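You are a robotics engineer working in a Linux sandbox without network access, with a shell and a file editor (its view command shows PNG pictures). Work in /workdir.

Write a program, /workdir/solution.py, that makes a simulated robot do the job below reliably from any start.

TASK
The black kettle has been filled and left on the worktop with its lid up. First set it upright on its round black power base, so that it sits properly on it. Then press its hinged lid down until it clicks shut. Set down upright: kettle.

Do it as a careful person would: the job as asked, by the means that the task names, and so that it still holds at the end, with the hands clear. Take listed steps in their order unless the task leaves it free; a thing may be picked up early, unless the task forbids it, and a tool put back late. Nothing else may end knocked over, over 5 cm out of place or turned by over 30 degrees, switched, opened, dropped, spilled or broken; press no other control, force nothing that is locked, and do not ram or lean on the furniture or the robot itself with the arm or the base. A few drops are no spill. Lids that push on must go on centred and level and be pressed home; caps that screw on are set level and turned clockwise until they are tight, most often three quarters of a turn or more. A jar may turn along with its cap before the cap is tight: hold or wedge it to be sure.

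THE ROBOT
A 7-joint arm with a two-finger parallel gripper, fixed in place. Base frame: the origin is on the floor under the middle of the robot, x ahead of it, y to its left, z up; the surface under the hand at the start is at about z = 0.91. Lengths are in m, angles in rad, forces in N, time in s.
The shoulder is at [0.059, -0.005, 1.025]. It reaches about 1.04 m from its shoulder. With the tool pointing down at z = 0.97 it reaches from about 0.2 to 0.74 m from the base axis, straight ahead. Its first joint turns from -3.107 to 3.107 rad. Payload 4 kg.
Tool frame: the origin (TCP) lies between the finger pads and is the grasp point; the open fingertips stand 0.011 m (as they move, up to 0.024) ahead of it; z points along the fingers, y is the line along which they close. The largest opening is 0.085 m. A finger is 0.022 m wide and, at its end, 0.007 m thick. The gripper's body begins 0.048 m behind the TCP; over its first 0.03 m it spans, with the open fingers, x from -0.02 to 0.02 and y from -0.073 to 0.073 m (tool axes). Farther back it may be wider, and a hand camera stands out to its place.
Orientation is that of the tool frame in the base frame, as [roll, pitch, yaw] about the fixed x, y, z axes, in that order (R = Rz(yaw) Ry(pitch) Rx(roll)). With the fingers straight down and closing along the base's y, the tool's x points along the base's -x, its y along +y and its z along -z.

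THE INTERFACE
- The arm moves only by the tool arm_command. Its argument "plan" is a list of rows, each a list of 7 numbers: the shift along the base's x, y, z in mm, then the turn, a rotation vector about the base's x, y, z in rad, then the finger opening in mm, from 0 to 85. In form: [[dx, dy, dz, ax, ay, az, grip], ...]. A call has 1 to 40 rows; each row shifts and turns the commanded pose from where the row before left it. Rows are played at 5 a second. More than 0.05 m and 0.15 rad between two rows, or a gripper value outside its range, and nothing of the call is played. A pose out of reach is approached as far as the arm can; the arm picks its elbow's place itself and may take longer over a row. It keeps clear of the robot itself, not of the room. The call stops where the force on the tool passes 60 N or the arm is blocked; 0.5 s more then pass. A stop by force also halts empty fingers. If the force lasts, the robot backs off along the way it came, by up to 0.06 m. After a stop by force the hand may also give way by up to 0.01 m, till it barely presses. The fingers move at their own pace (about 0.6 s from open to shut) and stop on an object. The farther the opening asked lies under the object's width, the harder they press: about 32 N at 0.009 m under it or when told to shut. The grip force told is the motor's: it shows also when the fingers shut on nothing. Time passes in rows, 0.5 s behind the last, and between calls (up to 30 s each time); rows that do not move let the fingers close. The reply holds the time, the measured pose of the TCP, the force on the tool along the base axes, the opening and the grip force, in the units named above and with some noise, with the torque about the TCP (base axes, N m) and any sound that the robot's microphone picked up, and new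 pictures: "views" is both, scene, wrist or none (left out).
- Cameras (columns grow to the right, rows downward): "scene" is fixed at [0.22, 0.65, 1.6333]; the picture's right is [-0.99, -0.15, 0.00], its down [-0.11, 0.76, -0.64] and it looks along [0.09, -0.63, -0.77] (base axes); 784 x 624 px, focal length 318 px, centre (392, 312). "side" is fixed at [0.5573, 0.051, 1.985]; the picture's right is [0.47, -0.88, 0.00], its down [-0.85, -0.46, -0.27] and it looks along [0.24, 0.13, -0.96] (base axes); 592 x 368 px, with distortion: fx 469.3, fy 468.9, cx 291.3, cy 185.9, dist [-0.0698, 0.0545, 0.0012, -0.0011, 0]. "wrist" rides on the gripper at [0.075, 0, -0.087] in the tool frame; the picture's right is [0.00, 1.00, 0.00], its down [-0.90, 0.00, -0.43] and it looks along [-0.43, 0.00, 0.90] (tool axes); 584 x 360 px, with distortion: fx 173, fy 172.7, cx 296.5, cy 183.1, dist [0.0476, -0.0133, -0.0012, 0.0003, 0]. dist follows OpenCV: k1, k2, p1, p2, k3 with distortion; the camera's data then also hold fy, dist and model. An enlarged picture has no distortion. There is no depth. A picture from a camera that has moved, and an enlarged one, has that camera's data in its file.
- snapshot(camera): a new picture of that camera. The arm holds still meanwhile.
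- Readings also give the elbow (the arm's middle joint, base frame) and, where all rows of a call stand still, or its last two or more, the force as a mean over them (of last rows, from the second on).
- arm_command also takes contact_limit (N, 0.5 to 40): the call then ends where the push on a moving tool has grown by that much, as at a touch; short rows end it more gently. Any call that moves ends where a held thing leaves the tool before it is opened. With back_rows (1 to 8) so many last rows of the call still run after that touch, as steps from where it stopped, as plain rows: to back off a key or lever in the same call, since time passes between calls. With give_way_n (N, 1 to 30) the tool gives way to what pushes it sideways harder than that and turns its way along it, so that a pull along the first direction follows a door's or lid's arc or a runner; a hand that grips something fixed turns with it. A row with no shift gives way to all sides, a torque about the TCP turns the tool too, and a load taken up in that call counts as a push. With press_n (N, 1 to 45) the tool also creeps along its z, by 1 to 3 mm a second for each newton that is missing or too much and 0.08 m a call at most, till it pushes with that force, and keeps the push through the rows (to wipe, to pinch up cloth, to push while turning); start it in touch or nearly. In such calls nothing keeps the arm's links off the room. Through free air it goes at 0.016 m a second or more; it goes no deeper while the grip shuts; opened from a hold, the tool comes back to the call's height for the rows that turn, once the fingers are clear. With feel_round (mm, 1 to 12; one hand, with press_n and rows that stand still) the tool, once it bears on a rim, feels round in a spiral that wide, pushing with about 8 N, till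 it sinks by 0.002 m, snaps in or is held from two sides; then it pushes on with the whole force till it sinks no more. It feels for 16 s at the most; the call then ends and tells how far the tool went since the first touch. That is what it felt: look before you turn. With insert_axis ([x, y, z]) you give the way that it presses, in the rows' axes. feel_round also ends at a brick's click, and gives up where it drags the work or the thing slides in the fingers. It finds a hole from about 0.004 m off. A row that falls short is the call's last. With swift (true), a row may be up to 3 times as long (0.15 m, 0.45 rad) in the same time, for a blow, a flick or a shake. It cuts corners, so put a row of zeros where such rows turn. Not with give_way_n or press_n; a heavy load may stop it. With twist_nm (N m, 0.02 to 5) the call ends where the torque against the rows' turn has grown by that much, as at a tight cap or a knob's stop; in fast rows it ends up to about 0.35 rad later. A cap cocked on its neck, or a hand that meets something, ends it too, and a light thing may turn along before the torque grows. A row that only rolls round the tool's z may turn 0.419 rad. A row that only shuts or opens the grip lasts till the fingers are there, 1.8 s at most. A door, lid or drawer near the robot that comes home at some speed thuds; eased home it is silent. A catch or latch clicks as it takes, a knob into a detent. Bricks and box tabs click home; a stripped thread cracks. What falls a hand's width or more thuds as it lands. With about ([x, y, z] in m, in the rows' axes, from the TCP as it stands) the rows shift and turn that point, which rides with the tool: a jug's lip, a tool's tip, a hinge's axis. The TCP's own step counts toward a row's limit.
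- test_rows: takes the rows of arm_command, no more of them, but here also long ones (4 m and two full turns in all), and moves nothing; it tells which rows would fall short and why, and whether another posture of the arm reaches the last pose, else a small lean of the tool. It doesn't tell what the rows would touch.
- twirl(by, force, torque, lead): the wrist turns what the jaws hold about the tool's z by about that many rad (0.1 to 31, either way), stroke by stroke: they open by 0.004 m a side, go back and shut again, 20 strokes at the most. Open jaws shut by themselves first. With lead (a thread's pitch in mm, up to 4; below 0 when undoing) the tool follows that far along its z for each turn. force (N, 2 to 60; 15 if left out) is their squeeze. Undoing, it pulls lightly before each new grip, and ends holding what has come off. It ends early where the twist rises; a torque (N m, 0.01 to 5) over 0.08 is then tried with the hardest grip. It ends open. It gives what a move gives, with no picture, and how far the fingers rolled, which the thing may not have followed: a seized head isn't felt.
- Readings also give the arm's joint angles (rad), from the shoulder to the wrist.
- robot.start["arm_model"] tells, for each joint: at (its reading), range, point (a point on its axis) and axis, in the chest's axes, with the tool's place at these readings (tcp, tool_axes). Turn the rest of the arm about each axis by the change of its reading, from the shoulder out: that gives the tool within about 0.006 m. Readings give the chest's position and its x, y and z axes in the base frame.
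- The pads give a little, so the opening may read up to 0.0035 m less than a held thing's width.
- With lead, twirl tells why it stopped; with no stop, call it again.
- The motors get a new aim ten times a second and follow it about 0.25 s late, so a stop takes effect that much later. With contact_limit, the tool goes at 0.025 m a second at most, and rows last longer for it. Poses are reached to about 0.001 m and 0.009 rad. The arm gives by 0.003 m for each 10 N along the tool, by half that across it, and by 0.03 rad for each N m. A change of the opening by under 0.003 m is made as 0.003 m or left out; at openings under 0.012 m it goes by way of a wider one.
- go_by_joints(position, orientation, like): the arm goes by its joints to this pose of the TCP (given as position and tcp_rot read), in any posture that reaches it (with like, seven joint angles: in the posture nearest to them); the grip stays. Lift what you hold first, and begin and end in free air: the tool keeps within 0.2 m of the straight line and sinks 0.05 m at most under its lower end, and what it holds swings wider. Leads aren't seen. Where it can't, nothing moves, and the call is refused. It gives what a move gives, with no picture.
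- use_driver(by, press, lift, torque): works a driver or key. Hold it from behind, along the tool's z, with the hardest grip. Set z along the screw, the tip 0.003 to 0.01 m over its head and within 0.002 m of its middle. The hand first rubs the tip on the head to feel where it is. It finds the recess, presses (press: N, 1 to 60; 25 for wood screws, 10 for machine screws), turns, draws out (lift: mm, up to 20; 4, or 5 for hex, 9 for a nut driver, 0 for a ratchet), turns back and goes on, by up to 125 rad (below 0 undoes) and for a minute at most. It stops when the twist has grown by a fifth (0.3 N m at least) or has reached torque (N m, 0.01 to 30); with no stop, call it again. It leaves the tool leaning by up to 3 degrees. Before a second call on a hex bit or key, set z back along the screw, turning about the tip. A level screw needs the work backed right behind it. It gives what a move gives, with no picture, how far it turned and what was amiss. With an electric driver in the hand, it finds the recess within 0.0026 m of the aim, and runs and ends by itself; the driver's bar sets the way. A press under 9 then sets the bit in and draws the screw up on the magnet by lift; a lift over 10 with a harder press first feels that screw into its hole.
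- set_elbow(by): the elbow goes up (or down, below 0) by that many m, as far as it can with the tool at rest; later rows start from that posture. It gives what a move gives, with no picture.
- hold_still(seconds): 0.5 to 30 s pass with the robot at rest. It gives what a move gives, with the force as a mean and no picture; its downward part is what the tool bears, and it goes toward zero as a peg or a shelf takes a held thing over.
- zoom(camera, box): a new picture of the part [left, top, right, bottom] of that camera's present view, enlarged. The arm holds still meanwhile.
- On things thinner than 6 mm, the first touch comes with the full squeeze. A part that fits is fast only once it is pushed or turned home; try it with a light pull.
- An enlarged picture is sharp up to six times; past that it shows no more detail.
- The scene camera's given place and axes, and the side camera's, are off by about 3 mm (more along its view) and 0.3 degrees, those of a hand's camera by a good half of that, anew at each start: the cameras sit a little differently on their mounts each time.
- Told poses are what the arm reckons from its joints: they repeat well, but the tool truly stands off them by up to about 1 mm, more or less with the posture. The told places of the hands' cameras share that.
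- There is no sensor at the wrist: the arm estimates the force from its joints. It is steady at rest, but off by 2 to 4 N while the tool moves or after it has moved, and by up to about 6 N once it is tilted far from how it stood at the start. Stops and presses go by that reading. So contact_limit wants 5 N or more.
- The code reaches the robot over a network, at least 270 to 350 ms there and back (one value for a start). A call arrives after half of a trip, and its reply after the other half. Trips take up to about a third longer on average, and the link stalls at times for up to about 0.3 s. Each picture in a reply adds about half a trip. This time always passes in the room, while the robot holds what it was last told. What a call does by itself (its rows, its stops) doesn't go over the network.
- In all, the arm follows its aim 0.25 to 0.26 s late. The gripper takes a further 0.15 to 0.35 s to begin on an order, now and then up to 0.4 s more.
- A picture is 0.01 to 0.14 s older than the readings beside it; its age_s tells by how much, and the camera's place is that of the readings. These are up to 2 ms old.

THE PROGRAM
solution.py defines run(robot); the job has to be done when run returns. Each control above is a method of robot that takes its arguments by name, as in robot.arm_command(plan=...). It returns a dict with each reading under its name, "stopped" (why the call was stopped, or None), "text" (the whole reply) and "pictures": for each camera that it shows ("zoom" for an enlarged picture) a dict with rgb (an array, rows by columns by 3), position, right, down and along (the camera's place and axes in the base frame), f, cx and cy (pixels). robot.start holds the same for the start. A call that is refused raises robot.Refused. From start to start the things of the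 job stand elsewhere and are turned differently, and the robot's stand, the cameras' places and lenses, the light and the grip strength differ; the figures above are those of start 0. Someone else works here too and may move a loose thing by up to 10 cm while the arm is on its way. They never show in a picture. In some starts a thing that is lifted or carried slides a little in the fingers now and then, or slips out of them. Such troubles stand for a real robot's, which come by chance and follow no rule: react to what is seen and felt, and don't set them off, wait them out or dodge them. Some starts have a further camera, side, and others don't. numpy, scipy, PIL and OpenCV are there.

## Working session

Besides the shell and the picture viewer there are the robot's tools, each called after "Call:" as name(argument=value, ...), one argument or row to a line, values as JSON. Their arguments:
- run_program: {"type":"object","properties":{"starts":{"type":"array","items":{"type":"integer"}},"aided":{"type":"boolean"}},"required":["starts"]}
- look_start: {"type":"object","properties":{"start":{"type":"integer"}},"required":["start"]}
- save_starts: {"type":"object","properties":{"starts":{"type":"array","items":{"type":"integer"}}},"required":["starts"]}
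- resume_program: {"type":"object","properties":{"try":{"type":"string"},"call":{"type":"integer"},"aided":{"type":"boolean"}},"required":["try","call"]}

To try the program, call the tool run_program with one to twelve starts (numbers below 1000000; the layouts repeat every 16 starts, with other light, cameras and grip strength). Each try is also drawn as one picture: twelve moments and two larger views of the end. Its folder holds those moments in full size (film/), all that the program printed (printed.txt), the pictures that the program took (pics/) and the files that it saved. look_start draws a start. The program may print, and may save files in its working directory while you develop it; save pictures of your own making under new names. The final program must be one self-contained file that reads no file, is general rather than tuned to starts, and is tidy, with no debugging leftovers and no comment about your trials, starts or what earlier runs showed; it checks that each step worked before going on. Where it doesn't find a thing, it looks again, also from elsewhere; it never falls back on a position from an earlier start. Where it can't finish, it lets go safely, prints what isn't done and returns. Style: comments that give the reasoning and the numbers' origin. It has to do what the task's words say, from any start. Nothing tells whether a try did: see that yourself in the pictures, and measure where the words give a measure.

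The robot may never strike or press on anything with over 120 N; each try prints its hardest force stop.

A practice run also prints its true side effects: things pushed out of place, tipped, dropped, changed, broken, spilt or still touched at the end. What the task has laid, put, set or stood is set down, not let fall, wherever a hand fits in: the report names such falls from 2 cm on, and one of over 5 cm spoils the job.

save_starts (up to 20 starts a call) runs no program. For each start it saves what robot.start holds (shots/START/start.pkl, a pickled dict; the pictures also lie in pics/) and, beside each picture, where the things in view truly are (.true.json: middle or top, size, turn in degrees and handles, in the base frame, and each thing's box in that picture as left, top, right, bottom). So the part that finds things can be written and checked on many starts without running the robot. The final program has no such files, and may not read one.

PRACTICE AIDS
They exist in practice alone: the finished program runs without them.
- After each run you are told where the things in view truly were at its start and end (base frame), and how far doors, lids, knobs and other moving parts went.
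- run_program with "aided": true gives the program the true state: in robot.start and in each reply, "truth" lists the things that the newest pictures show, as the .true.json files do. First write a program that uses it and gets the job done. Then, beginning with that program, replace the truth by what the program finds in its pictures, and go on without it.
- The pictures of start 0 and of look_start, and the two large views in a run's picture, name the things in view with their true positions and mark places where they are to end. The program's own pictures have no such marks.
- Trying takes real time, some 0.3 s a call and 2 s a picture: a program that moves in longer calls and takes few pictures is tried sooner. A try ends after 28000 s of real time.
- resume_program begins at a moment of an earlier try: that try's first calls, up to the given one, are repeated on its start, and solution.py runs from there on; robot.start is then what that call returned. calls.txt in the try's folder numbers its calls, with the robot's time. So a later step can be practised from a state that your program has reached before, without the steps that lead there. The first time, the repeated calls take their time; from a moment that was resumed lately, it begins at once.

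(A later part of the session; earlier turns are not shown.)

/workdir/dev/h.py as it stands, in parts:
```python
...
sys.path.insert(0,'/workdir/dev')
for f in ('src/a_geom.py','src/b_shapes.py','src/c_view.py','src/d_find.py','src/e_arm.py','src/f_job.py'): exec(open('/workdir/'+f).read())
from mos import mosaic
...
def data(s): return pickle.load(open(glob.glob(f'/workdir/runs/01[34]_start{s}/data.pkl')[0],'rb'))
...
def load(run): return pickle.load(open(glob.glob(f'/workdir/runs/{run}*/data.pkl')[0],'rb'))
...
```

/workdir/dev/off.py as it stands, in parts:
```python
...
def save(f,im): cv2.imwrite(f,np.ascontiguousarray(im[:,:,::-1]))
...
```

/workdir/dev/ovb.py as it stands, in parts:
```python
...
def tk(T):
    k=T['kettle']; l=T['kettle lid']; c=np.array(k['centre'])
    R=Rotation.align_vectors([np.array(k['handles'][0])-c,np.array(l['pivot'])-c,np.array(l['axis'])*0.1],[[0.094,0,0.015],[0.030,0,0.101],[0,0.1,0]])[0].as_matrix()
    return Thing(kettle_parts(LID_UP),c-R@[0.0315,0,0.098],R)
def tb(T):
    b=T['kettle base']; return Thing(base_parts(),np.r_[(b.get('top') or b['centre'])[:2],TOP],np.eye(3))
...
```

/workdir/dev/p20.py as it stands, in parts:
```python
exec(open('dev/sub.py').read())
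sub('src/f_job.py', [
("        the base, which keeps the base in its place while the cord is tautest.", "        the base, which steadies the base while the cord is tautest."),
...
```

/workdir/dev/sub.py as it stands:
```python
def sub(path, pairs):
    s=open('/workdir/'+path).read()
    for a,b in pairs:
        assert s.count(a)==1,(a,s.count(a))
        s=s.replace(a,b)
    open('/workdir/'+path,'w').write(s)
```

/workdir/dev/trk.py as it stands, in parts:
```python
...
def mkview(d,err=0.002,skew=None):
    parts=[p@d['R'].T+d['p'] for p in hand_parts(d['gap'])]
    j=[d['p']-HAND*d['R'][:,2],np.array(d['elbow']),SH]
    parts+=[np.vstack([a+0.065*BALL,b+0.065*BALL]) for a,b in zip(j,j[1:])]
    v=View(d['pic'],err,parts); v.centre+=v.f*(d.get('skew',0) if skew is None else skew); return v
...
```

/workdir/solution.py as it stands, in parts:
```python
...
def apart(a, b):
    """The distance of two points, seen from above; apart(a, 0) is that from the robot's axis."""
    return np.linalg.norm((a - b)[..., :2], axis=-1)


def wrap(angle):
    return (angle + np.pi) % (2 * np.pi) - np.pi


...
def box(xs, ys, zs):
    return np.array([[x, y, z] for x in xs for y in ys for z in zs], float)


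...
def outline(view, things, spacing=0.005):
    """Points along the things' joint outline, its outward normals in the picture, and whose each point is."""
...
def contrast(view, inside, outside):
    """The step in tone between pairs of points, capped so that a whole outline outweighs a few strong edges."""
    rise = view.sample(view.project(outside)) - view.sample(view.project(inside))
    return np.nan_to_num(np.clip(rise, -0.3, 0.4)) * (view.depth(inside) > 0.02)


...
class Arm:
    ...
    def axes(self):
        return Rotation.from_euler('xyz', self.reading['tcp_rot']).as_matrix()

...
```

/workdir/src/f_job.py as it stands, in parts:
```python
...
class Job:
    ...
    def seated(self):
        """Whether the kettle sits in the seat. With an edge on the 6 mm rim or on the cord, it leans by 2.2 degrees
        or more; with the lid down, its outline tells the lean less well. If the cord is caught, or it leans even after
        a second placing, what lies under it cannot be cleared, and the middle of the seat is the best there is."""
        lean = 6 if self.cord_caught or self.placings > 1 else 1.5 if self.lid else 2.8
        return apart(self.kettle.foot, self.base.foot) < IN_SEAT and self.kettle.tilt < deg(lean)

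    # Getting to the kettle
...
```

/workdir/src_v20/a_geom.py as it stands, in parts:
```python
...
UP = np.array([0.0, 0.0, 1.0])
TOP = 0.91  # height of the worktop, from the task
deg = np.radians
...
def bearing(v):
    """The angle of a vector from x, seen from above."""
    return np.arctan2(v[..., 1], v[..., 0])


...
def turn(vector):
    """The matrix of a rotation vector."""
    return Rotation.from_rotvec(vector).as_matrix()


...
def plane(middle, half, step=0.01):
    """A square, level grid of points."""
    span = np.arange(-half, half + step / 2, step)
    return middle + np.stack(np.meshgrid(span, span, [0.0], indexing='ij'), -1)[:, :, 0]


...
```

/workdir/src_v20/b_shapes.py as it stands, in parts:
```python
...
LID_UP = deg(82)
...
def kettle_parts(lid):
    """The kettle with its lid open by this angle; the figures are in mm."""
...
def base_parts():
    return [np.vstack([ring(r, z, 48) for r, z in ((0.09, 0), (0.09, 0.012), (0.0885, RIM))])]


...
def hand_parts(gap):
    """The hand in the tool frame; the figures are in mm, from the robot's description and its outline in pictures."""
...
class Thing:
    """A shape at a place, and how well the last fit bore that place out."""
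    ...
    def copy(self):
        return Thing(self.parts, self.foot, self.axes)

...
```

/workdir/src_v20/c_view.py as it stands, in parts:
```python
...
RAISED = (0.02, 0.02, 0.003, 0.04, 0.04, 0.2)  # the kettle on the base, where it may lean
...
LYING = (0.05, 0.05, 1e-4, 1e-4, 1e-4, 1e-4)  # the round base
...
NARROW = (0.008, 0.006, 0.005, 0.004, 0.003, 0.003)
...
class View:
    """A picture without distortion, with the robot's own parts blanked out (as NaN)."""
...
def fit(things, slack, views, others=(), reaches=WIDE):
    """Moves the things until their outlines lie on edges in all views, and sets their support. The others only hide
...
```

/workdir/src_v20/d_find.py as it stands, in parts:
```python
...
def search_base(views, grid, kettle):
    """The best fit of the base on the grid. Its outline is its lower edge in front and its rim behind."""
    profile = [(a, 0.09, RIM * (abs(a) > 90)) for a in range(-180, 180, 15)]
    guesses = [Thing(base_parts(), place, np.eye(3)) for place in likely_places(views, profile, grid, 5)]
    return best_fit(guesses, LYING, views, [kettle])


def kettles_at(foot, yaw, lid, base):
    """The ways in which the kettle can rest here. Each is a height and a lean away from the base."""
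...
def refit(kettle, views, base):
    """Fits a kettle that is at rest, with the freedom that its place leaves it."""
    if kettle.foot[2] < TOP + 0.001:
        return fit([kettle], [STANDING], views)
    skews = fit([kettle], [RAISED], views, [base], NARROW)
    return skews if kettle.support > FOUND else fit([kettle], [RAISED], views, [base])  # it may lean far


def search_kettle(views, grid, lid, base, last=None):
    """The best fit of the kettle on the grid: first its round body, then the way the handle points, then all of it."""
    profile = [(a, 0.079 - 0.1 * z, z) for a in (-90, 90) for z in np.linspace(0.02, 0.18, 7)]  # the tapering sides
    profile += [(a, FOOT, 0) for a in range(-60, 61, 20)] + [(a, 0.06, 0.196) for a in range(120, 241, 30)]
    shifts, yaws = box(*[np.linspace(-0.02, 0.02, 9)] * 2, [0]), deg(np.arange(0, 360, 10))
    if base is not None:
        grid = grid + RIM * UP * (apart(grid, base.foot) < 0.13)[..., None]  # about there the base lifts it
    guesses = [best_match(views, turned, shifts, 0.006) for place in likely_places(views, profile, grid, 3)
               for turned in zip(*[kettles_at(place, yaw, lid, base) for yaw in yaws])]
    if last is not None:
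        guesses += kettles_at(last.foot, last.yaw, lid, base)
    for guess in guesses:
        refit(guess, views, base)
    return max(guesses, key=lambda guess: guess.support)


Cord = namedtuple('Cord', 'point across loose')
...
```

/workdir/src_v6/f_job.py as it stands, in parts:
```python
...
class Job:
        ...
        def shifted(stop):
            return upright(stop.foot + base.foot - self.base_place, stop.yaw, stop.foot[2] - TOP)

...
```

Call:
run_program(
  starts=[340],
  aided=true,
)

```text
start 340: the program ran to its end; ended at 208 s after 99 calls; force stops 0; side effects: none; picture: runs/095_start340/film.png
truly, at the start (base frame, m): kettle middle [0.661, 0.187, 1.008], turned 178.0 degrees; kettle base top [0.882, -0.136, 0.927], turned -22.0 degrees; kettle lid middle [0.639, 0.188, 1.166], turned to 81.9 degrees (shut 0.0, open 82.0); hob power key middle [0.367, -0.063, 0.916], slid to -0.0 (shut 0.0, open 0.002); hob minus key middle [0.339, -0.091, 0.916], slid to -0.0 (shut 0.0, open 0.002); kettle switch middle [0.641, 0.285, 0.932], turned to -0.0 degrees (shut 0.0, open 14.0); hob plus key middle [0.31, -0.12, 0.916], slid to -0.0 (shut 0.0, open 0.002); pan lid middle [0.438, -0.269, 1.021], turned -135.0 degrees; hob one zone key middle [0.268, -0.162, 0.916], slid to -0.0 (shut 0.0, open 0.002); dryer dial middle [0.371, -0.043, 0.762], turned to 0.0 degrees (shut 0.0, open 300.0); saucepan middle [0.422, -0.322, 0.967], turned -107.0 degrees; dryer water tank middle [0.671, 0.095, 0.762], slid to 0.0 (shut 0.0, open 0.26); hob two zone key middle [0.24, -0.19, 0.916], slid to -0.0 (shut 0.0, open 0.002); pan lid middle [0.643, -0.325, 1.031], turned -135.0 degrees
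truly, at the end (base frame, m): kettle middle [0.866, -0.114, 1.024], turned 122.0 degrees; kettle base top [0.882, -0.136, 0.927], turned -22.0 degrees; kettle lid middle [0.88, -0.138, 1.125], turned to -0.0 degrees (shut 0.0, open 82.0)
truly, parts that move: kettle lid turns from 0 (shut) to 82 (open) degrees: 81.9 at the start, -0 to 81.9 on the way, -0 at the end; hob power key slides from 0 (shut) to 2 (open) mm: -0 at the start, -0 to -0 on the way, -0 at the end; hob minus key slides from 0 (shut) to 2 (open) mm: -0 at the start, -0 to -0 on the way, -0 at the end; kettle switch turns from 0 (shut) to 14 (open) degrees: -0 at the start, -0 to -0 on the way, 0 at the end; hob plus key slides from 0 (shut) to 2 (open) mm: -0 at the start, -0 to -0 on the way, -0 at the end; hob one zone key slides from 0 (shut) to 2 (open) mm: -0 at the start, -0 to -0 on the way, -0 at the end; dryer dial turns from 0 (shut) to 300 (open) degrees: 0 at the start, 0 to 0 on the way, 0 at the end; dryer water tank slides from 0 (shut) to 260 (open) mm: 0 at the start, 0 to 0 on the way, 0 at the end
Done: the kettle sits on its base, and its lid has clicked shut.
```

```bash
cd /workdir; cp final_v5.py solution.py; python3 dev/lg.py 095_start340 120 300 | cut -c1-170; python3 - <<'EOF'
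from PIL import Image
d='runs/093_start340/pics/'
names=['118_zoom','119_zoom','124_zoom','125_zoom','130_zoom','131_zoom','140_zoom','141_zoom']
M=Image.new('RGB',(4*380,2*380))
for i,n in enumerate(names):
    im=Image.open(d+n+'.png').convert('RGB'); im.thumbnail((380,380)); M.paste(im,((i%4)*380,(i//4)*380))
M.save('m.png')
EOF
cat runs/093_start340/pics/118_zoom.json | head -c 900; echo; cat src/c_view.py
```

```text
132.8 find 0.51 0.65 0.39
132.8 kettle y122 ln[-0.7 -0.3] s0.51 B s0.56 k-b[-3 3 20] | eK[-3 2 4] ey0.1 eB[1 -5] T k-b[1 -4 16] ln[-0.1 0.1] by-22 | F[0 0 -3] g46.8/0
142.2 base y122 ln[-0.8 -0.3] s0.52 B s0.68 k-b[-3 1 20] | eK[-3 2 4] ey0.2 eB[1 -3] T k-b[1 -4 16] ln[-0.1 0.1] by-22 | F[1 -1 -1] g46.8/0
163.8 ready y124 ln[-1.4 -0.7] s0.57 B s0.68 k-b[-8 3 21] | eK[-7 4 5] ey1.7 eB[1 -3] T k-b[1 -4 16] ln[-0.1 0.1] by-22 | F[0 -1 0] g0.0/19
171.9 pushed y124 ln[-1.4 -0.7] s0.57 B s0.68 k-b[-8 3 21] | eK[-7 4 5] ey1.7 eB[1 -3] T k-b[1 -4 16] ln[-0.1 0.1] by-22 lid3 | F[0 0 -1] g0.0/19
 STOP the force on the tool changed by as much as was asked;
 heard: click 180.8
180.8 press 10.0 -6.64 [2.9, -1.7, 9.1] 1.0
196.6 find 0.3 0.06 0.43
196.6 kettle y126 ln[-1.4 -0.8] s0.43 B s0.68 k-b[-6 1 18] | eK[-5 2 2] ey4.1 eB[1 -3] T k-b[1 -4 16] ln[-0.1 0.1] by-22 lid-0 | F[2 0 -2] g0.0/19
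206.2 base y125 ln[-2.3 -0.5] s0.46 B s0.64 k-b[-4 0 17] | eK[-4 1 1] ey3.3 eB[0 -3] T k-b[1 -4 16] ln[-0.1 0.1] by-22 lid-0 | F[0 -1 -3] g0.0/20
{"position": [0.5364, -0.0835, 1.3879], "right": [-0.1501, -0.9887, -0.0023], "down": [-0.7932, 0.1217, -0.5967], "along": [0.5901, -0.0877, -0.8025], "f": 230.6, "cx": 289.5, "cy": 235.2, "age_s": 0.132}


# ----------------------------------------------------------------------------------------------------------------------
# Fitting outlines to pictures
# ----------------------------------------------------------------------------------------------------------------------

# How far the fit may move a thing: standard deviations of the shifts along, and the turns about, x, y and z.
STANDING = (0.05, 0.05, 1e-4, 1e-4, 1e-4, 0.5)  # the kettle on the worktop
RAISED = (0.02, 0.02, 0.003, 0.04, 0.04, 0.2)  # the kettle on the base, where it may lean
HELD = (0.002, 0.002, 0.008, 0.05, 0.05, 0.15)  # in the fingers it can slide down the bar, lean, and swing about it
LYING = (0.05, 0.05, 1e-4, 1e-4, 1e-4, 1e-4)  # the round base
NUDGED = (0.008, 0.008, *LYING[2:])  # the base, whose place was known a moment ago

# How far from the outline each round of the fit looks for an edge. The narrow search keeps the kettle's foot from
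# being drawn to the base's rim, which is 12 mm farther out.
WIDE = (0.012, 0.012, 0.008, 0.006, 0.004, 0.003, 0.003)
NARROW = (0.008, 0.006, 0.005, 0.004, 0.003, 0.003)

# Shadows and dark things behind it hide part of an outline, so a right fit has a support of 0.4 to 0.7 only;
# stray edges give a wrong one up to about 0.2.
FOUND, CHANCE = 0.3, 0.2


class View:
    """A picture without distortion, with the robot's own parts blanked out (as NaN)."""

    def __init__(self, picture, mount_error=0.0, robot_parts=()):
        self.eye = np.array(picture['position'], float)
        self.axes = np.array([picture['right'], picture['down'], picture['along']], float)
        self.f = picture['f']
        self.centre = np.array([picture['cx'], picture['cy']], float) - 0.5  # pixels' middles at whole numbers
        self.mount_error = mount_error  # by how much the line of sight may be off
        self.rgb = np.ascontiguousarray(picture['rgb'])
        hidden = np.zeros(self.rgb.shape[:2], np.uint8)
        if 'dist' in picture:
            (cx, cy), f = self.centre, self.f
            lens, ideal = (np.array([[f, 0, cx], [0, fy, cy], [0, 0, 1]]) for fy in (picture.get('fy', f), f))
            self.rgb = cv2.undistort(self.rgb, lens, np.array(picture['dist'], float), None, ideal)
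            hidden[ndimage.binary_opening(self.rgb.max(2) == 0, np.ones((3, 3)))] = 1  # the empty margin that leaves
        for part in robot_parts:
            if self.depth(part).max() > 0.01:
                self.paint(hidden, part)
        # In logarithms, a step is the same under any light and colour cast; the 10 damps the grain in the dark.
        self.shades = np.log(cv2.GaussianBlur(self.rgb.astype(np.float32), (0, 0), 0.9) + 10)
        self.shades[cv2.dilate(hidden, np.ones((5, 5), np.uint8)) > 0] = np.nan
        # Kettle and base are dark and neutral, worktop and tiles lighter and warm: 0.7 brightness + 1.3 red over blue.
        self.tone = self.shades @ np.float32([2.0, 0.0, -1.3])

    def depth(self, points):
        return (points - self.eye) @ self.axes[2]

    def project(self, points):
        local = (points - self.eye) @ self.axes.T
        return self.centre + self.f * local[..., :2] / np.maximum(local[..., 2:], 0.005)

    def paint(self, mask, part):
        cv2.fillConvexPoly(mask, cv2.convexHull(self.project(part).astype(np.int32)), 1)

    def hides(self, thing, points):
        """Whether the thing, with 8 mm added for the error of its place and for blur, covers each of the points."""
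        mask = np.zeros(self.tone.shape, np.uint8)
        for part in thing.placed():
            self.paint(mask, (part[:, None] + 0.008 * BALL).reshape(-1, 3))
        return self.sample(self.project(points), np.float32(mask)) > 0

    def sample(self, pixels, image=None):
        image = self.tone if image is None else image
        values = ndimage.map_coordinates(image, pixels.reshape(-1, 2).T[::-1], order=1, cval=np.nan)
        return values.reshape(pixels.shape[:-1])


def outline(view, things, spacing=0.005):
    """Points along the things' joint outline, its outward normals in the picture, and whose each point is."""
    hulls, found = [], []
    for index, thing in enumerate(things):
        for part in thing.placed():
            part = part[view.depth(part) > 0.01]
            if len(part) < 4:
                continue
            pixels = view.project(part)
            a = cv2.convexHull(pixels.astype(np.float32), returnPoints=False)[:, 0]
            b = np.roll(a, -1)
            normal = unit((pixels[b] - pixels[a]) @ [[0, -1], [1, 0]] + 1e-9)
            if part[:, 2].max() > TOP + 0.001:  # what lies flat on the worktop hides nothing
                hulls.append((normal, (normal * pixels[a]).sum(1)))
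            length = np.linalg.norm(pixels[b] - pixels[a], axis=1) * view.depth(part[a]) / view.f
            ends = np.r_[0, np.cumsum(length)]
            at = np.arange(spacing / 2, ends[-1], spacing)
            edge = np.searchsorted(ends, at) - 1
            share = ((at - ends[edge]) / length[edge])[:, None]
            found.append(np.column_stack([part[a[edge]] * (1 - share) + part[b[edge]] * share,
                                          normal[edge], np.full(len(edge), index)]))
    if not found:
        return np.zeros((0, 3)), np.zeros((0, 2)), np.zeros(0, int)
    found = np.vstack(found)
    points, normals = found[:, :3], found[:, 3:5]
    # Black on black shows no edge: a point counts only if 2 mm beyond it lies neither another part nor the robot.
    outside = view.project(points) + normals * (0.002 * view.f / view.depth(points))[:, None]
    keep = np.isfinite(view.sample(outside))
    for normal, offset in hulls:
        keep &= (outside @ normal.T - offset).max(1) > 0
    return points[keep], normals[keep], found[keep, 5].astype(int)


def find_edges(view, points, normals, reach):
    """How far along its normal the picture's edge lies from each point, and how clear that edge is (0 to 1)."""
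    scale = view.f / view.depth(points)
    steps = np.linspace(-reach, reach, 25)
    half = np.maximum(1.0, scale * max(0.0008, reach / 10))[:, None, None] * normals[:, None]
    along = (0.0015 * scale)[:, None, None] * (normals @ [[0, 1], [-1, 0]])[:, None]
    line = view.project(points)[:, None] + (scale[:, None] * steps)[..., None] * normals[:, None]
    rise = sum(view.sample(line + half + k * along) - view.sample(line - half + k * along) for k in (-1, 0, 1)) / 3
    rise = np.nan_to_num(np.maximum(rise, -0.4 * rise))  # a fall counts less: it needs a gleam or a darker background
    peak = (rise[:, 1:-1] >= rise[:, :-2]) & (rise[:, 1:-1] > rise[:, 2:])
    best = 1 + (peak * rise[:, 1:-1] * np.exp(-(steps[1:-1] / reach) ** 2)).argmax(1)  # near peaks are preferred
    before, at, after = (rise[np.arange(len(best)), best + k] for k in (-1, 0, 1))
    vertex = np.clip(0.5 * (after - before) / (2 * at - before - after + 1e-6), -0.5, 0.5)  # of the parabola
    clarity = np.clip((at - 0.04) / 0.2, 0, 1)  # a step of 4 % is mere grain, one of a quarter a sure edge
    return steps[best] + (steps[1] - steps[0]) * vertex, peak.any(1) * clarity


def edge_equations(view, things, others, reach):
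    """For each outline point: how six moves of each thing and two of the camera shift it; then the shift it needs,
    its edge's clarity, whose point it is and its height."""
    points, normals, owner = outline(view, [*things, *others])
    points, normals, owner = (a[owner < len(things)] for a in (points, normals, owner))
    slope = ((view.project(points) - view.centre) * normals).sum(1) / view.f
    outward = np.column_stack([normals, -slope]) @ view.axes
    levers = [np.cross(points - thing.foot - thing.axes @ thing.pivot, outward) for thing in things]
    by_things = np.hstack([(owner == i)[:, None] * np.hstack([outward, lever]) for i, lever in enumerate(levers)])
    by_camera = normals * view.depth(points)[:, None]
    return by_things, by_camera, *find_edges(view, points, normals, reach), owner, points[:, 2]


def fit(things, slack, views, others=(), reaches=WIDE):
    """Moves the things until their outlines lie on edges in all views, and sets their support. The others only hide
    them. Each camera's line of sight may give way by its mount's error; how far it did is returned."""
    if not views:
        return np.zeros((1, 2))
    n = 6 * len(things)
    sigma = np.r_[np.ravel(slack), np.repeat([view.mount_error for view in views], 2)]
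    moved = np.zeros(len(sigma))
    for reach in reaches:
        equations = []
        for view, skew in zip(views, moved[n:].reshape(-1, 2)):
            centre, view.centre = view.centre, view.centre + view.f * skew
            equations.append(edge_equations(view, things, others, reach))
            view.centre = centre
        by_things, by_camera, *rest = zip(*equations)
        rows = np.hstack([np.vstack(by_things), block_diag(*by_camera)])
        errors, clarity, owners, heights = map(np.concatenate, rest)
        # Least squares, reweighted so that stray edges drop out. Neighbouring points err alike, so each is trusted
        # to 3 mm only.
        step = np.zeros(len(sigma))
        for width in (reach, reach / 2, reach / 3, reach / 3):
            weighted = rows.T * clarity / (1 + ((errors - rows @ step) / width) ** 2) ** 2 / 0.003 ** 2
            step = np.linalg.solve(weighted @ rows + np.diag(sigma ** -2.0), weighted @ errors - moved / sigma ** 2)
        moved += step
        for thing, (shift, spin) in zip(things, step[:n].reshape(-1, 2, 3)):
            pivot = thing.foot + thing.axes @ thing.pivot + shift
            thing.axes = turn(spin) @ thing.axes
            thing.foot = pivot - thing.axes @ thing.pivot
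    agree = clarity * np.exp(-((errors - rows @ step) / 0.0015) ** 2)  # 1.5 mm: how true the shapes are
    for i, thing in enumerate(things):
        own = owners == i
        top = own & (heights > thing.foot[2] + 0.235)  # 1 cm above the knob of a shut lid
        thing.seen = own.sum()
        thing.support = agree[own].sum() / (own.sum() + 10)  # the added counts keep a few points from proving much
        thing.top_support = agree[top].sum() / (top.sum() + 3)
    return moved[n:].reshape(-1, 2)


def best_fit(guesses, slack, views, others=(), **how):
    for guess in guesses:
        fit([guess], [slack], views, others, **how)
    return max(guesses, key=lambda guess: guess.support)
```

View /workdir/m.png

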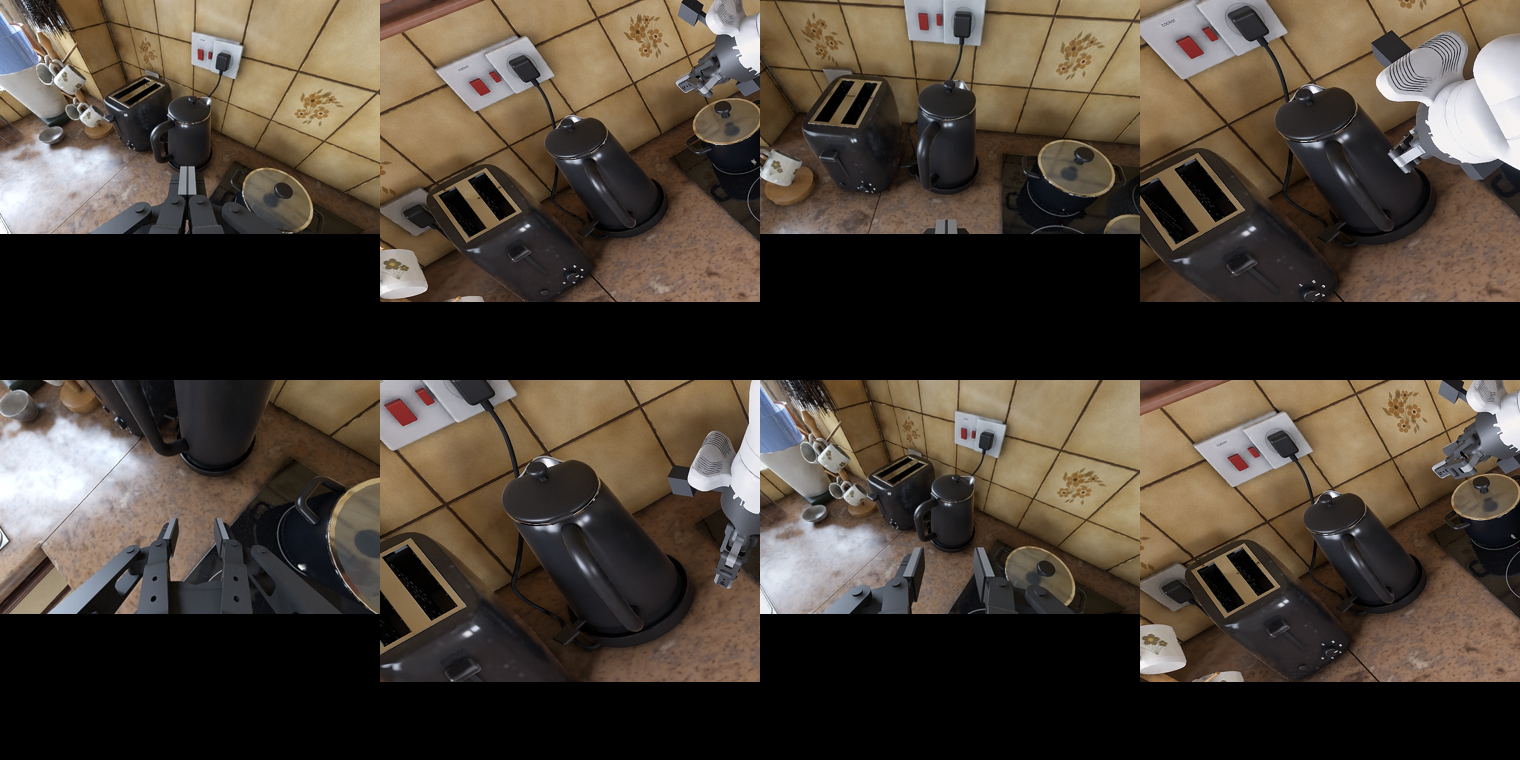

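```bash
cd /workdir; cat > dev/rp340.py <<'EOF'
import sys, json, pickle, glob, numpy as np
from PIL import Image
src=''.join(open(f).read() for f in sorted(glob.glob('/workdir/%s/[a-f]_*.py' % (sys.argv[1] if len(sys.argv)>1 else 'src'))))
exec(src)
np.set_printoptions(precision=1, suppress=True, linewidth=200)
d='/workdir/runs/093_start340/pics/'
def pic(n):
    p=json.load(open(d+n+'.json')); p['rgb']=np.array(Image.open(d+n+'.png').convert('RGB')); return p
D=pickle.load(open('/workdir/runs/095_start340/data.pkl','rb'))
skew=[x['skew'] for x in D if 'skew' in x][-1]
w=[x for x in D if x['cam']=='wrist'][-1]
eye=(np.array(w['pic']['position'])-w['p'])@w['R']; wax=np.array([w['pic'][k] for k in ('right','down','along')])@w['R']
def views(nw,ns,gap):
    pw,ps=pic(nw),pic(ns); A=np.array([pw[k] for k in ('right','down','along')]); R=(np.linalg.inv(wax)@A).T; u,_,vt=np.linalg.svd(R); R=u@vt
    tcp=np.array(pw['position'])-R@eye
    parts=[p@R.T+tcp for p in hand_parts(gap)]
    vs=View(ps,0.002,parts); vs.centre+=vs.f*skew
    return [View(pw,0.005,parts[:5]),vs]
base=Thing(base_parts(),[0.883,-0.139,TOP],np.eye(3)); base.support=.6
last=Thing(kettle_parts(LID_UP),[0.879,-0.137,TOP+0.02],turn(deg(122)*UP))
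def show(t,k): print(t,(1000*(k.foot-base.foot)).round(),'yaw %.0f tilt %.1f s %.3f n %d'%(np.degrees(k.yaw),np.degrees(k.tilt),k.support,k.seen))
names=[f.split('/')[-1][:-4] for f in sorted(glob.glob(d+'*.png'))]
i0=names.index('118_zoom')
for j in range(8):
    i=i0+8*j; gap=0.0 if j==0 else 0.042
    V=views(names[i],names[i+1],gap); print(names[i])
    grid=plane(np.r_[last.foot[:2],TOP],0.15)
    show(' no last',search_kettle(V,grid,0.0,base))
    k=kettles_at(last.foot,last.yaw,0.0,base)[0]; refit(k,V,base); show(' from last',k)
    k2=search_kettle(V,grid,0.0,base,last); show(' both',k2)
    V2=views(names[i+4],names[i+5],gap)+V
    for kk in (k,k2):
        pair=(kk.copy(),base.copy()); fit(pair,[RAISED,LYING],V2,reaches=NARROW); print('   pair',(1000*(pair[0].foot-pair[1].foot)).round(),'yaw %.0f tilt %.1f s %.2f %.2f'%(np.degrees(pair[0].yaw),np.degrees(pair[0].tilt),pair[0].support,pair[1].support))
EOF
python3 dev/rp340.py
```

```text
118_zoom
 no last [-13.  12.  22.] yaw 157 tilt 0.7 s 0.364 n 244
 from last [-1. -1. 17.] yaw 121 tilt 1.1 s 0.478 n 288
 both [-1. -1. 17.] yaw 121 tilt 1.1 s 0.478 n 288
   pair [-2.  1. 17.] yaw 120 tilt 2.0 s 0.52 0.63
   pair [-2.  1. 17.] yaw 120 tilt 2.0 s 0.52 0.63
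140_zoom
 no last [-23.  21.  19.] yaw -21 tilt 5.1 s 0.316 n 256
 from last [-0. -2. 18.] yaw 121 tilt 0.2 s 0.483 n 287
 both [-0. -2. 18.] yaw 121 tilt 0.2 s 0.483 n 287
   pair [-2.  1. 18.] yaw 120 tilt 0.9 s 0.50 0.67
   pair [-2.  1. 18.] yaw 120 tilt 0.9 s 0.50 0.67
163_zoom
 no last [-11.  10.  21.] yaw -24 tilt 3.3 s 0.351 n 249
 from last [-1. -2. 18.] yaw 121 tilt 0.8 s 0.468 n 286
 both [-1. -2. 18.] yaw 121 tilt 0.8 s 0.468 n 286
   pair [-2.  2. 18.] yaw 120 tilt 1.5 s 0.50 0.67
   pair [-2.  2. 18.] yaw 120 tilt 1.5 s 0.50 0.67
185_zoom
 no last [-7.  5. 21.] yaw -25 tilt 0.7 s 0.370 n 249
 from last [-1. -2. 17.] yaw 121 tilt 0.6 s 0.481 n 284
 both [-1. -2. 17.] yaw 121 tilt 0.6 s 0.481 n 284
   pair [-2.  2. 17.] yaw 120 tilt 1.8 s 0.49 0.63
   pair [-2.  2. 17.] yaw 120 tilt 1.8 s 0.49 0.63
206_zoom
 no last [-10.   9.  23.] yaw -25 tilt 1.7 s 0.354 n 251
 from last [-0. -2. 18.] yaw 121 tilt 0.3 s 0.480 n 288
 both [-0. -2. 18.] yaw 121 tilt 0.3 s 0.480 n 288
   pair [-2.  1. 18.] yaw 120 tilt 0.9 s 0.51 0.67
   pair [-2.  1. 18.] yaw 120 tilt 0.9 s 0.51 0.67
228_zoom
 no last [-22.  21.  20.] yaw -20 tilt 5.8 s 0.361 n 253
 from last [ 0. -2. 17.] yaw 122 tilt 0.3 s 0.501 n 283
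 both [ 0. -2. 17.] yaw 122 tilt 0.3 s 0.501 n 283
   pair [-2.  1. 18.] yaw 120 tilt 1.0 s 0.51 0.65
   pair [-2.  1. 18.] yaw 120 tilt 1.0 s 0.51 0.65
250_zoom
 no last [-10.  10.  22.] yaw -25 tilt 2.8 s 0.345 n 252
 from last [-0. -2. 17.] yaw 122 tilt 0.1 s 0.478 n 283
 both [-0. -2. 17.] yaw 122 tilt 0.1 s 0.478 n 283
   pair [-1. -0. 17.] yaw 120 tilt 1.2 s 0.51 0.63
   pair [-1. -0. 17.] yaw 120 tilt 1.2 s 0.51 0.63
271_zoom
 no last [-22.  21.  19.] yaw -21 tilt 4.8 s 0.316 n 257
 from last [-0. -2. 17.] yaw 121 tilt 0.2 s 0.482 n 283
 both [-0. -2. 17.] yaw 121 tilt 0.2 s 0.482 n 283
   pair [-1. -0. 17.] yaw 120 tilt 1.2 s 0.50 0.64
   pair [-1. -0. 17.] yaw 120 tilt 1.2 s 0.50 0.64
```

```bash
cd /workdir; sed -n '1,/^names=/p' dev/rp340.py > dev/rp340h.py; cat > dev/rp340b.py <<'EOF'
exec(open('/workdir/dev/rp340h.py').read())
import time
# the earlier looks of this try, in order
k0=Thing(kettle_parts(LID_UP),[0.882,-0.136,TOP+0.02],turn(deg(121)*UP))
V=views('086_zoom','087_zoom',0.047); grid=plane(np.r_[last.foot[:2],TOP],0.15)
k=search_kettle(V,grid,LID_UP,base,k0); show('look up',k)
W=views('091_wrist','092_scene',0.047); b=search_base(W,plane(base.foot,0.15),k); print('base search',(1000*(b.foot-base.foot)).round(),b.support)
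V2=views('093_zoom','094_zoom',0.047)+V
for g in (b,base.copy()):
    pair=(k.copy(),g); fit(pair,[RAISED,LYING],V2,reaches=NARROW); show(' pair',pair[0]); print('   base',(1000*(g.foot-base.foot)).round(),g.support)
k=pair[0]; refit(k,views('102_zoom','103_zoom',0.0),pair[1]); show('ready',k)
V=views('118_zoom','119_zoom',0.0)
kk=search_kettle(V,grid,0.0,pair[1],k); show('look down',kk); ku=search_kettle(V,grid,LID_UP,pair[1],k); show('  as up',ku); print(ku.top_support)
for off in [(0,0),(-5,3),(-8,4),(-10,6),(-12,6),(-14,8),(8,0),(0,8),(0,-8)]:
  for dy in (0,5):
    l=Thing([],base.foot+np.r_[off,20]/1000,turn(deg(121+dy)*UP)); gs=kettles_at(l.foot,l.yaw,0.0,base)
    for g in gs: refit(g,V,base)
    show('%s %d'%(off,dy),max(gs,key=lambda g:g.support))
EOF
python3 dev/rp340b.py
```

```text
look up [-3.  3. 20.] yaw 121 tilt 0.8 s 0.499 n 309
base search [ 2. -1.  0.] 0.5454232237909304
 pair [-3.  3. 20.] yaw 121 tilt 0.7 s 0.513 n 579
   base [-0. -0.  0.] 0.6594163183592515
 pair [-3.  3. 20.] yaw 121 tilt 0.7 s 0.514 n 578
   base [-0. -0.  0.] 0.6595368318231487
ready [-6.  4. 22.] yaw 121 tilt 0.9 s 0.541 n 257
look down [-3.  0. 18.] yaw 119 tilt 1.0 s 0.460 n 302
  as up [-2. -0. 17.] yaw 118 tilt 0.9 s 0.339 n 335
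0.043613468461305
(0, 0) 0 [-2. -0. 17.] yaw 120 tilt 1.8 s 0.478 n 290
(0, 0) 5 [-0. -2. 17.] yaw 121 tilt 0.2 s 0.485 n 288
(-5, 3) 0 [-3.  1. 18.] yaw 120 tilt 1.8 s 0.473 n 292
(-5, 3) 5 [-5.  3. 18.] yaw 125 tilt 1.6 s 0.403 n 281
(-8, 4) 0 [-1. -1. 17.] yaw 121 tilt 1.1 s 0.478 n 288
(-8, 4) 5 [-5.  3. 18.] yaw 125 tilt 1.7 s 0.396 n 283
(-10, 6) 0 [-5.  2. 19.] yaw 119 tilt 2.4 s 0.469 n 295
(-10, 6) 5 [-8.  6. 20.] yaw 125 tilt 3.4 s 0.414 n 283
(-12, 6) 0 [-5.  2. 19.] yaw 119 tilt 2.4 s 0.469 n 295
(-12, 6) 5 [-7.  4. 22.] yaw 124 tilt 0.9 s 0.411 n 287
(-14, 8) 0 [-5.  3. 20.] yaw 119 tilt 2.4 s 0.466 n 295
(-14, 8) 5 [-10.   6.  20.] yaw 126 tilt 3.1 s 0.400 n 281
(8, 0) 0 [-3.  0. 18.] yaw 119 tilt 1.0 s 0.460 n 302
(8, 0) 5 [ 0. -2. 17.] yaw 122 tilt 0.2 s 0.485 n 288
(0, 8) 0 [-3.  0. 18.] yaw 120 tilt 1.0 s 0.461 n 301
(0, 8) 5 [-5.  3. 18.] yaw 125 tilt 1.6 s 0.404 n 281
(0, -8) 0 [-1. -1. 17.] yaw 121 tilt 0.9 s 0.477 n 290
(0, -8) 5 [-0. -2. 17.] yaw 122 tilt 0.2 s 0.482 n 289
```

```bash
cd /workdir; cat > dev/rp340c.py <<'EOF'
exec(open('/workdir/dev/rp340h.py').read())
def tool(n):
    pw=pic(n); A=np.array([pw[k] for k in ('right','down','along')]); R=(np.linalg.inv(wax)@A).T
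    return np.array(pw['position'])-R@eye,R
i0=names.index('118_zoom')
for j in range(8):
  for o in (0,2,6):
    if i0+8*j+o>=len(names): continue
    n=names[i0+8*j+o]; t,R=tool(n); print(n,(t*1000).round(),'az %.0f pitch %.0f'%(np.degrees(bearing(R[:,2])),-np.degrees(np.arcsin(R[2,2]))),end=' | ')
  print()
V=views('118_zoom','119_zoom',0.0); s0=V[1].centre.copy()
k=Thing([],base.foot+np.r_[-6,4,22]/1000,turn(deg(121)*UP)); grid=plane(np.r_[k.foot[:2],TOP],0.15)
print('skew',skew*1000)
for ds in [(0,0),(3,0),(-3,0),(0,3),(0,-3),(5,5),(-5,-5),(5,-5),(-5,5)]:
    V[1].centre=s0+V[1].f*np.array(ds)/1000
    show(str(ds),search_kettle(V,grid,0.0,base,k))
EOF
python3 dev/rp340c.py
```

```text
118_zoom [ 578.  -89. 1280.] az -9 pitch 28 | 122_wrist [ 588.   85. 1280.] az -37 pitch 33 | 130_zoom [ 669.  -89. 1044.] az 3 pitch 55 | 
140_zoom [ 574.  -84. 1280.] az -8 pitch 28 | 145_wrist [ 587.   85. 1280.] az -37 pitch 33 | 153_zoom [ 669.  -89. 1042.] az 3 pitch 55 | 
163_zoom [ 574.  -84. 1280.] az -8 pitch 28 | 167_wrist [ 588.   85. 1280.] az -37 pitch 33 | 175_zoom [ 671.  -89. 1042.] az 2 pitch 55 | 
185_zoom [ 575.  -84. 1280.] az -9 pitch 28 | 189_wrist [ 588.   85. 1280.] az -37 pitch 33 | 197_zoom [ 672.  -91. 1042.] az 4 pitch 55 | 
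206_zoom [ 576.  -84. 1281.] az -9 pitch 28 | 211_wrist [ 589.   86. 1280.] az -37 pitch 33 | 218_zoom [ 672.  -87. 1042.] az 2 pitch 55 | 
228_zoom [ 577.  -85. 1280.] az -8 pitch 28 | 233_wrist [ 588.   86. 1280.] az -37 pitch 33 | 240_zoom [ 672.  -87. 1042.] az 2 pitch 55 | 
250_zoom [ 578.  -85. 1281.] az -8 pitch 28 | 254_wrist [ 588.   86. 1279.] az -37 pitch 33 | 261_zoom [ 671.  -85. 1042.] az 1 pitch 54 | 
271_zoom [ 578.  -85. 1280.] az -8 pitch 28 | 275_wrist [ 589.   86. 1280.] az -37 pitch 33 | 
skew [-2.3 -4.9]
(0, 0) [-3.  0. 18.] yaw 119 tilt 1.2 s 0.459 n 301
(3, 0) [ 0.  0. 18.] yaw 120 tilt 0.8 s 0.459 n 304
(-3, 0) [-6.  0. 19.] yaw 119 tilt 1.6 s 0.470 n 298
(0, 3) [-4. -2. 18.] yaw 117 tilt 0.8 s 0.437 n 301
(0, -3) [-2.  2. 17.] yaw 120 tilt 1.0 s 0.477 n 301
(5, 5) [-2.  0. 17.] yaw 119 tilt 0.9 s 0.397 n 305
(-5, -5) [-5.  1. 17.] yaw 119 tilt 0.9 s 0.472 n 300
(5, -5) [ 3.  4. 16.] yaw 121 tilt 1.0 s 0.494 n 298
(-5, 5) [-10.  -3.  21.] yaw 118 tilt 1.8 s 0.454 n 303
```

```bash
cd /workdir; cmp solution.py final_v5.py; cat > dev/rp340d.py <<'EOF'
exec(open('/workdir/dev/rp340h.py').read())
import time
i0=names.index('118_zoom')
def scores(views,cands,shifts,width):
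    out=[]
    for thing in cands:
        score=np.zeros(len(shifts))
        for view in views:
            points,normals,_=outline(view,[thing],1.7*width)
            moved,across=points+shifts[:,None],width*normals@view.axes[:2]
            score+=contrast(view,moved-across,moved+across).sum(1)/(len(points)+10)
        out.append(score.max())
    return np.array(out)
yaws=deg(np.arange(0,360,10))
for j in (0,1,5):
    i=i0+8*j; V=views(names[i],names[i+1],0.0 if j==0 else 0.042)
    s=scores(V,[kettles_at(base.foot,y,0.0,base)[0] for y in yaws],box(*[np.linspace(-.005,.005,3)]*2,[0]),0.006); print((s*100).round().astype(int))
    t=time.time(); sup=[]
    for y in yaws:
        k=kettles_at(base.foot,y,0.0,base)[0]; fit([k],[RAISED],V,[base],NARROW); sup.append(k.support)
    print((np.array(sup)*100).round().astype(int),time.time()-t)
EOF
python3 dev/rp340d.py; sed -n 1,60p dev/reg2.py | cut -c1-220
```

```text
[32 31 24 24 26 28 23 29 25 30 35 30 38 33 41 40 37 37 32 34 28 24 23 21 21 19 21 23 24 26 31 33 40 35 32 27]
[29 32 28 27 26 25 26 29 28 28 31 36 47 39 41 37 41 29 31 27 28 23 21 20 20 20 20 22 30 30 29 37 38 36 38 31] 1.7630839347839355
[32 31 26 25 26 28 24 27 28 30 37 33 38 34 41 44 40 38 33 30 27 23 22 22 21 20 22 23 26 26 33 34 39 37 34 28]
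[29 31 28 25 26 23 24 27 28 28 36 44 50 39 37 36 40 29 30 25 25 25 20 19 19 19 19 21 29 30 31 34 36 36 36 29] 1.6716363430023193
[33 31 27 25 27 28 25 28 27 30 37 32 37 35 43 44 41 38 35 31 27 23 24 22 22 20 21 24 25 27 32 35 40 37 35 28]
[29 33 30 26 27 25 25 27 27 29 31 43 49 38 40 37 40 30 31 27 25 23 22 20 20 21 22 22 30 30 32 37 38 36 37 30] 1.678267002105713
exec(open('/workdir/dev/trk.py').read()); HAND=0.3095
new=search_kettle; G=dict(globals()); exec(open('/workdir/src_v16/d_find.py').read(),G); old=G['search_kettle']
def wv(d): return View(d['pic'],0.005,[p@d['R'].T+d['p'] for p in hand_parts(d['gap'])][:5])
rng=np.random.default_rng(0); n=0
for pat in sys.argv[1:]:
  for run in sorted(glob.glob('/workdir/runs/%s*/data.pkl'%pat)):
    D=pickle.load(open(run,'rb')); c=0
    for a,b in zip(D,D[1:]):
        if b.get('tag')!='find' or a['cam']!='wrist' or 'kettle base' not in b['truth'] or c>2: continue
        K,B=tk(b['truth']),tb(b['truth'])
        if apart(K.foot,B.foot)>0.06: continue
        c+=1; lid=LID_UP if b['truth']['kettle lid']['now']>40 else 0.0
        views=[wv(a),mkview(b)]; B.foot[:2]+=rng.normal(0,0.003,2)
        last=Thing(K.parts,K.foot+np.r_[rng.normal(0,0.006,2),0],turn((K.yaw+rng.normal(0,0.06))*UP))
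        grid=plane(np.r_[last.foot[:2],TOP],0.15)
        r=[f(views,grid,lid,B,last) for f in (old,new)]; n+=1
        e=[(1000*apart(g.foot,K.foot),np.degrees(np.linalg.norm(g.axes[:,2]-K.axes[:,2])),g.support) for g in r]
        if abs(e[0][1]-e[1][1])>0.4 or abs(e[0][0]-e[1][0])>2 or e[1][0]>8: print(run.split('/')[-2],round(b['time']),'lid%d true tilt %.1f'%(lid>0,np.degrees(K.tilt)),' old %.0fmm %.1fdeg s%.2f | new %.0fmm %.1fdeg s%.2
print(n)
```

```bash
cd /workdir; cat > dev/p21.py <<'EOF'
exec(open('dev/sub.py').read())
sub('src/d_find.py', [
('''        guesses += kettles_at(last.foot, last.yaw, lid, base)
''', '''        guesses += kettles_at(last.foot, last.yaw, lid, base)
        # Black on black, the foot is easily mixed up with the base, so a kettle near the seat is tried in it as well.
        if base is not None and apart(last.foot, base.foot) < 0.04:
            for spin in deg([-6, 0, 6]):  # the fit finds the handle from about 4 degrees off
                guesses += kettles_at(base.foot, last.yaw + spin, lid, base)
''')])
sub('src/f_job.py', [
('''        a second placing, what lies under it cannot be cleared, and the middle of the seat is the best there is."""
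        lean = 6 if self.cord_caught or self.placings > 1 else 1.5 if self.lid else 2.8
''', '''        a second placing, what lies under it cannot be cleared, and the middle of the seat is the best there is.
        And once it has been seen seated, nothing gets under it unless it is shifted."""
        lean = 6 if self.on_base or self.cord_caught or self.placings > 1 else 1.5 if self.lid else 2.8
''')])
EOF
python3 dev/p21.py
cat > dev/reg3.py <<'EOF'
exec(open('/workdir/dev/trk.py').read()); HAND=0.3095
new=search_kettle; G=dict(globals()); exec(open('/workdir/src_v20/d_find.py').read(),G); old=G['search_kettle']
def wv(d): return View(d['pic'],0.005,[p@d['R'].T+d['p'] for p in hand_parts(d['gap'])][:5])
rng=np.random.default_rng(0); n=worse=better=0
for pat in sys.argv[1:]:
  for run in sorted(glob.glob('/workdir/runs/%s*/data.pkl'%pat)):
    D=pickle.load(open(run,'rb')); c=0
    for a,b in zip(D,D[1:]):
        if b.get('tag')!='find' or a['cam']!='wrist' or 'kettle base' not in b['truth'] or c>2: continue
        K,B=tk(b['truth']),tb(b['truth'])
        if apart(K.foot,B.foot)>0.06: continue
        c+=1; lid=LID_UP if b['truth']['kettle lid']['now']>40 else 0.0; true=apart(K.foot,B.foot)
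        views=[wv(a),mkview(b)]; B.foot[:2]+=rng.normal(0,0.003,2)
        last=Thing(K.parts,K.foot+np.r_[rng.normal(0,0.006,2),0],turn((K.yaw+rng.normal(0,0.07))*UP))
        grid=plane(np.r_[last.foot[:2],TOP],0.15)
        r=[f(views,grid,lid,B,last) for f in (old,new)]; n+=1
        e=[(1000*apart(g.foot,K.foot),np.degrees(np.linalg.norm(g.axes[:,2]-K.axes[:,2])),abs(np.degrees(wrap(g.yaw-K.yaw))),g.support) for g in r]
        bad=[x[0]>9 or x[2]>5 for x in e]; worse+=bad[1] and not bad[0]; better+=bad[0] and not bad[1]
        if any(bad) or abs(e[0][1]-e[1][1])>0.8: print(run.split('/')[-2],'lid%d off %.0f tilt %.1f'%(lid>0,1000*true,np.degrees(K.tilt)),' old %.0fmm %.1f y%.0f s%.2f | new %.0fmm %.1f y%.0f s%.2f'%(*e[0],*e[1]))
print('N',n,'worse',worse,'better',better)
EOF
for p in "091 095" "092" "079" "078 080" "077"; do timeout 400 python3 dev/reg3.py $p > "/tmp/reg_$(echo $p | tr ' ' _).txt" 2>&1 & done; wait; cat /tmp/reg_*.txt | cut -c1-150
ok=$(cat /tmp/reg_*.txt | awk '/^N /{n+=$2; w+=$4; b+=$6} END{print (n>=15 && w<=b) ? 1 : 0}')
if [ "$ok" = 1 ]; then sh dev/final.sh; cp solution.py final_v6.py; cp -r src src_v21; echo USING v6; else cp final_v5.py solution.py; echo USING v5; fi
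```

```text
077_start317 lid1 off 6 tilt 0.0  old 10mm 0.2 y2 s0.42 | new 6mm 0.5 y2 s0.45
077_start317 lid0 off 6 tilt 0.0  old 6mm 2.6 y1 s0.36 | new 6mm 0.6 y2 s0.48
077_start318 lid0 off 5 tilt 0.2  old 3mm 1.5 y2 s0.39 | new 2mm 0.3 y0 s0.42
N 15 worse 0 better 1
078_start317 lid0 off 6 tilt 0.3  old 11mm 0.4 y2 s0.43 | new 11mm 0.4 y2 s0.43
080_start333 lid0 off 5 tilt 0.3  old 9mm 0.9 y2 s0.49 | new 5mm 0.8 y3 s0.51
080_start45 lid1 off 19 tilt 3.4  old 10mm 1.2 y3 s0.53 | new 10mm 1.2 y3 s0.53
N 18 worse 0 better 1
N 17 worse 0 better 0
091_start333 lid0 off 5 tilt 0.1  old 3mm 2.2 y1 s0.46 | new 1mm 1.2 y1 s0.48
N 10 worse 0 better 0
092_start334 lid0 off 5 tilt 0.2  old 1mm 1.6 y2 s0.51 | new 1mm 0.4 y1 s0.54
N 9 worse 0 better 0
python3.13: No module named pyflakes
1259 solution.py
USING v6
```

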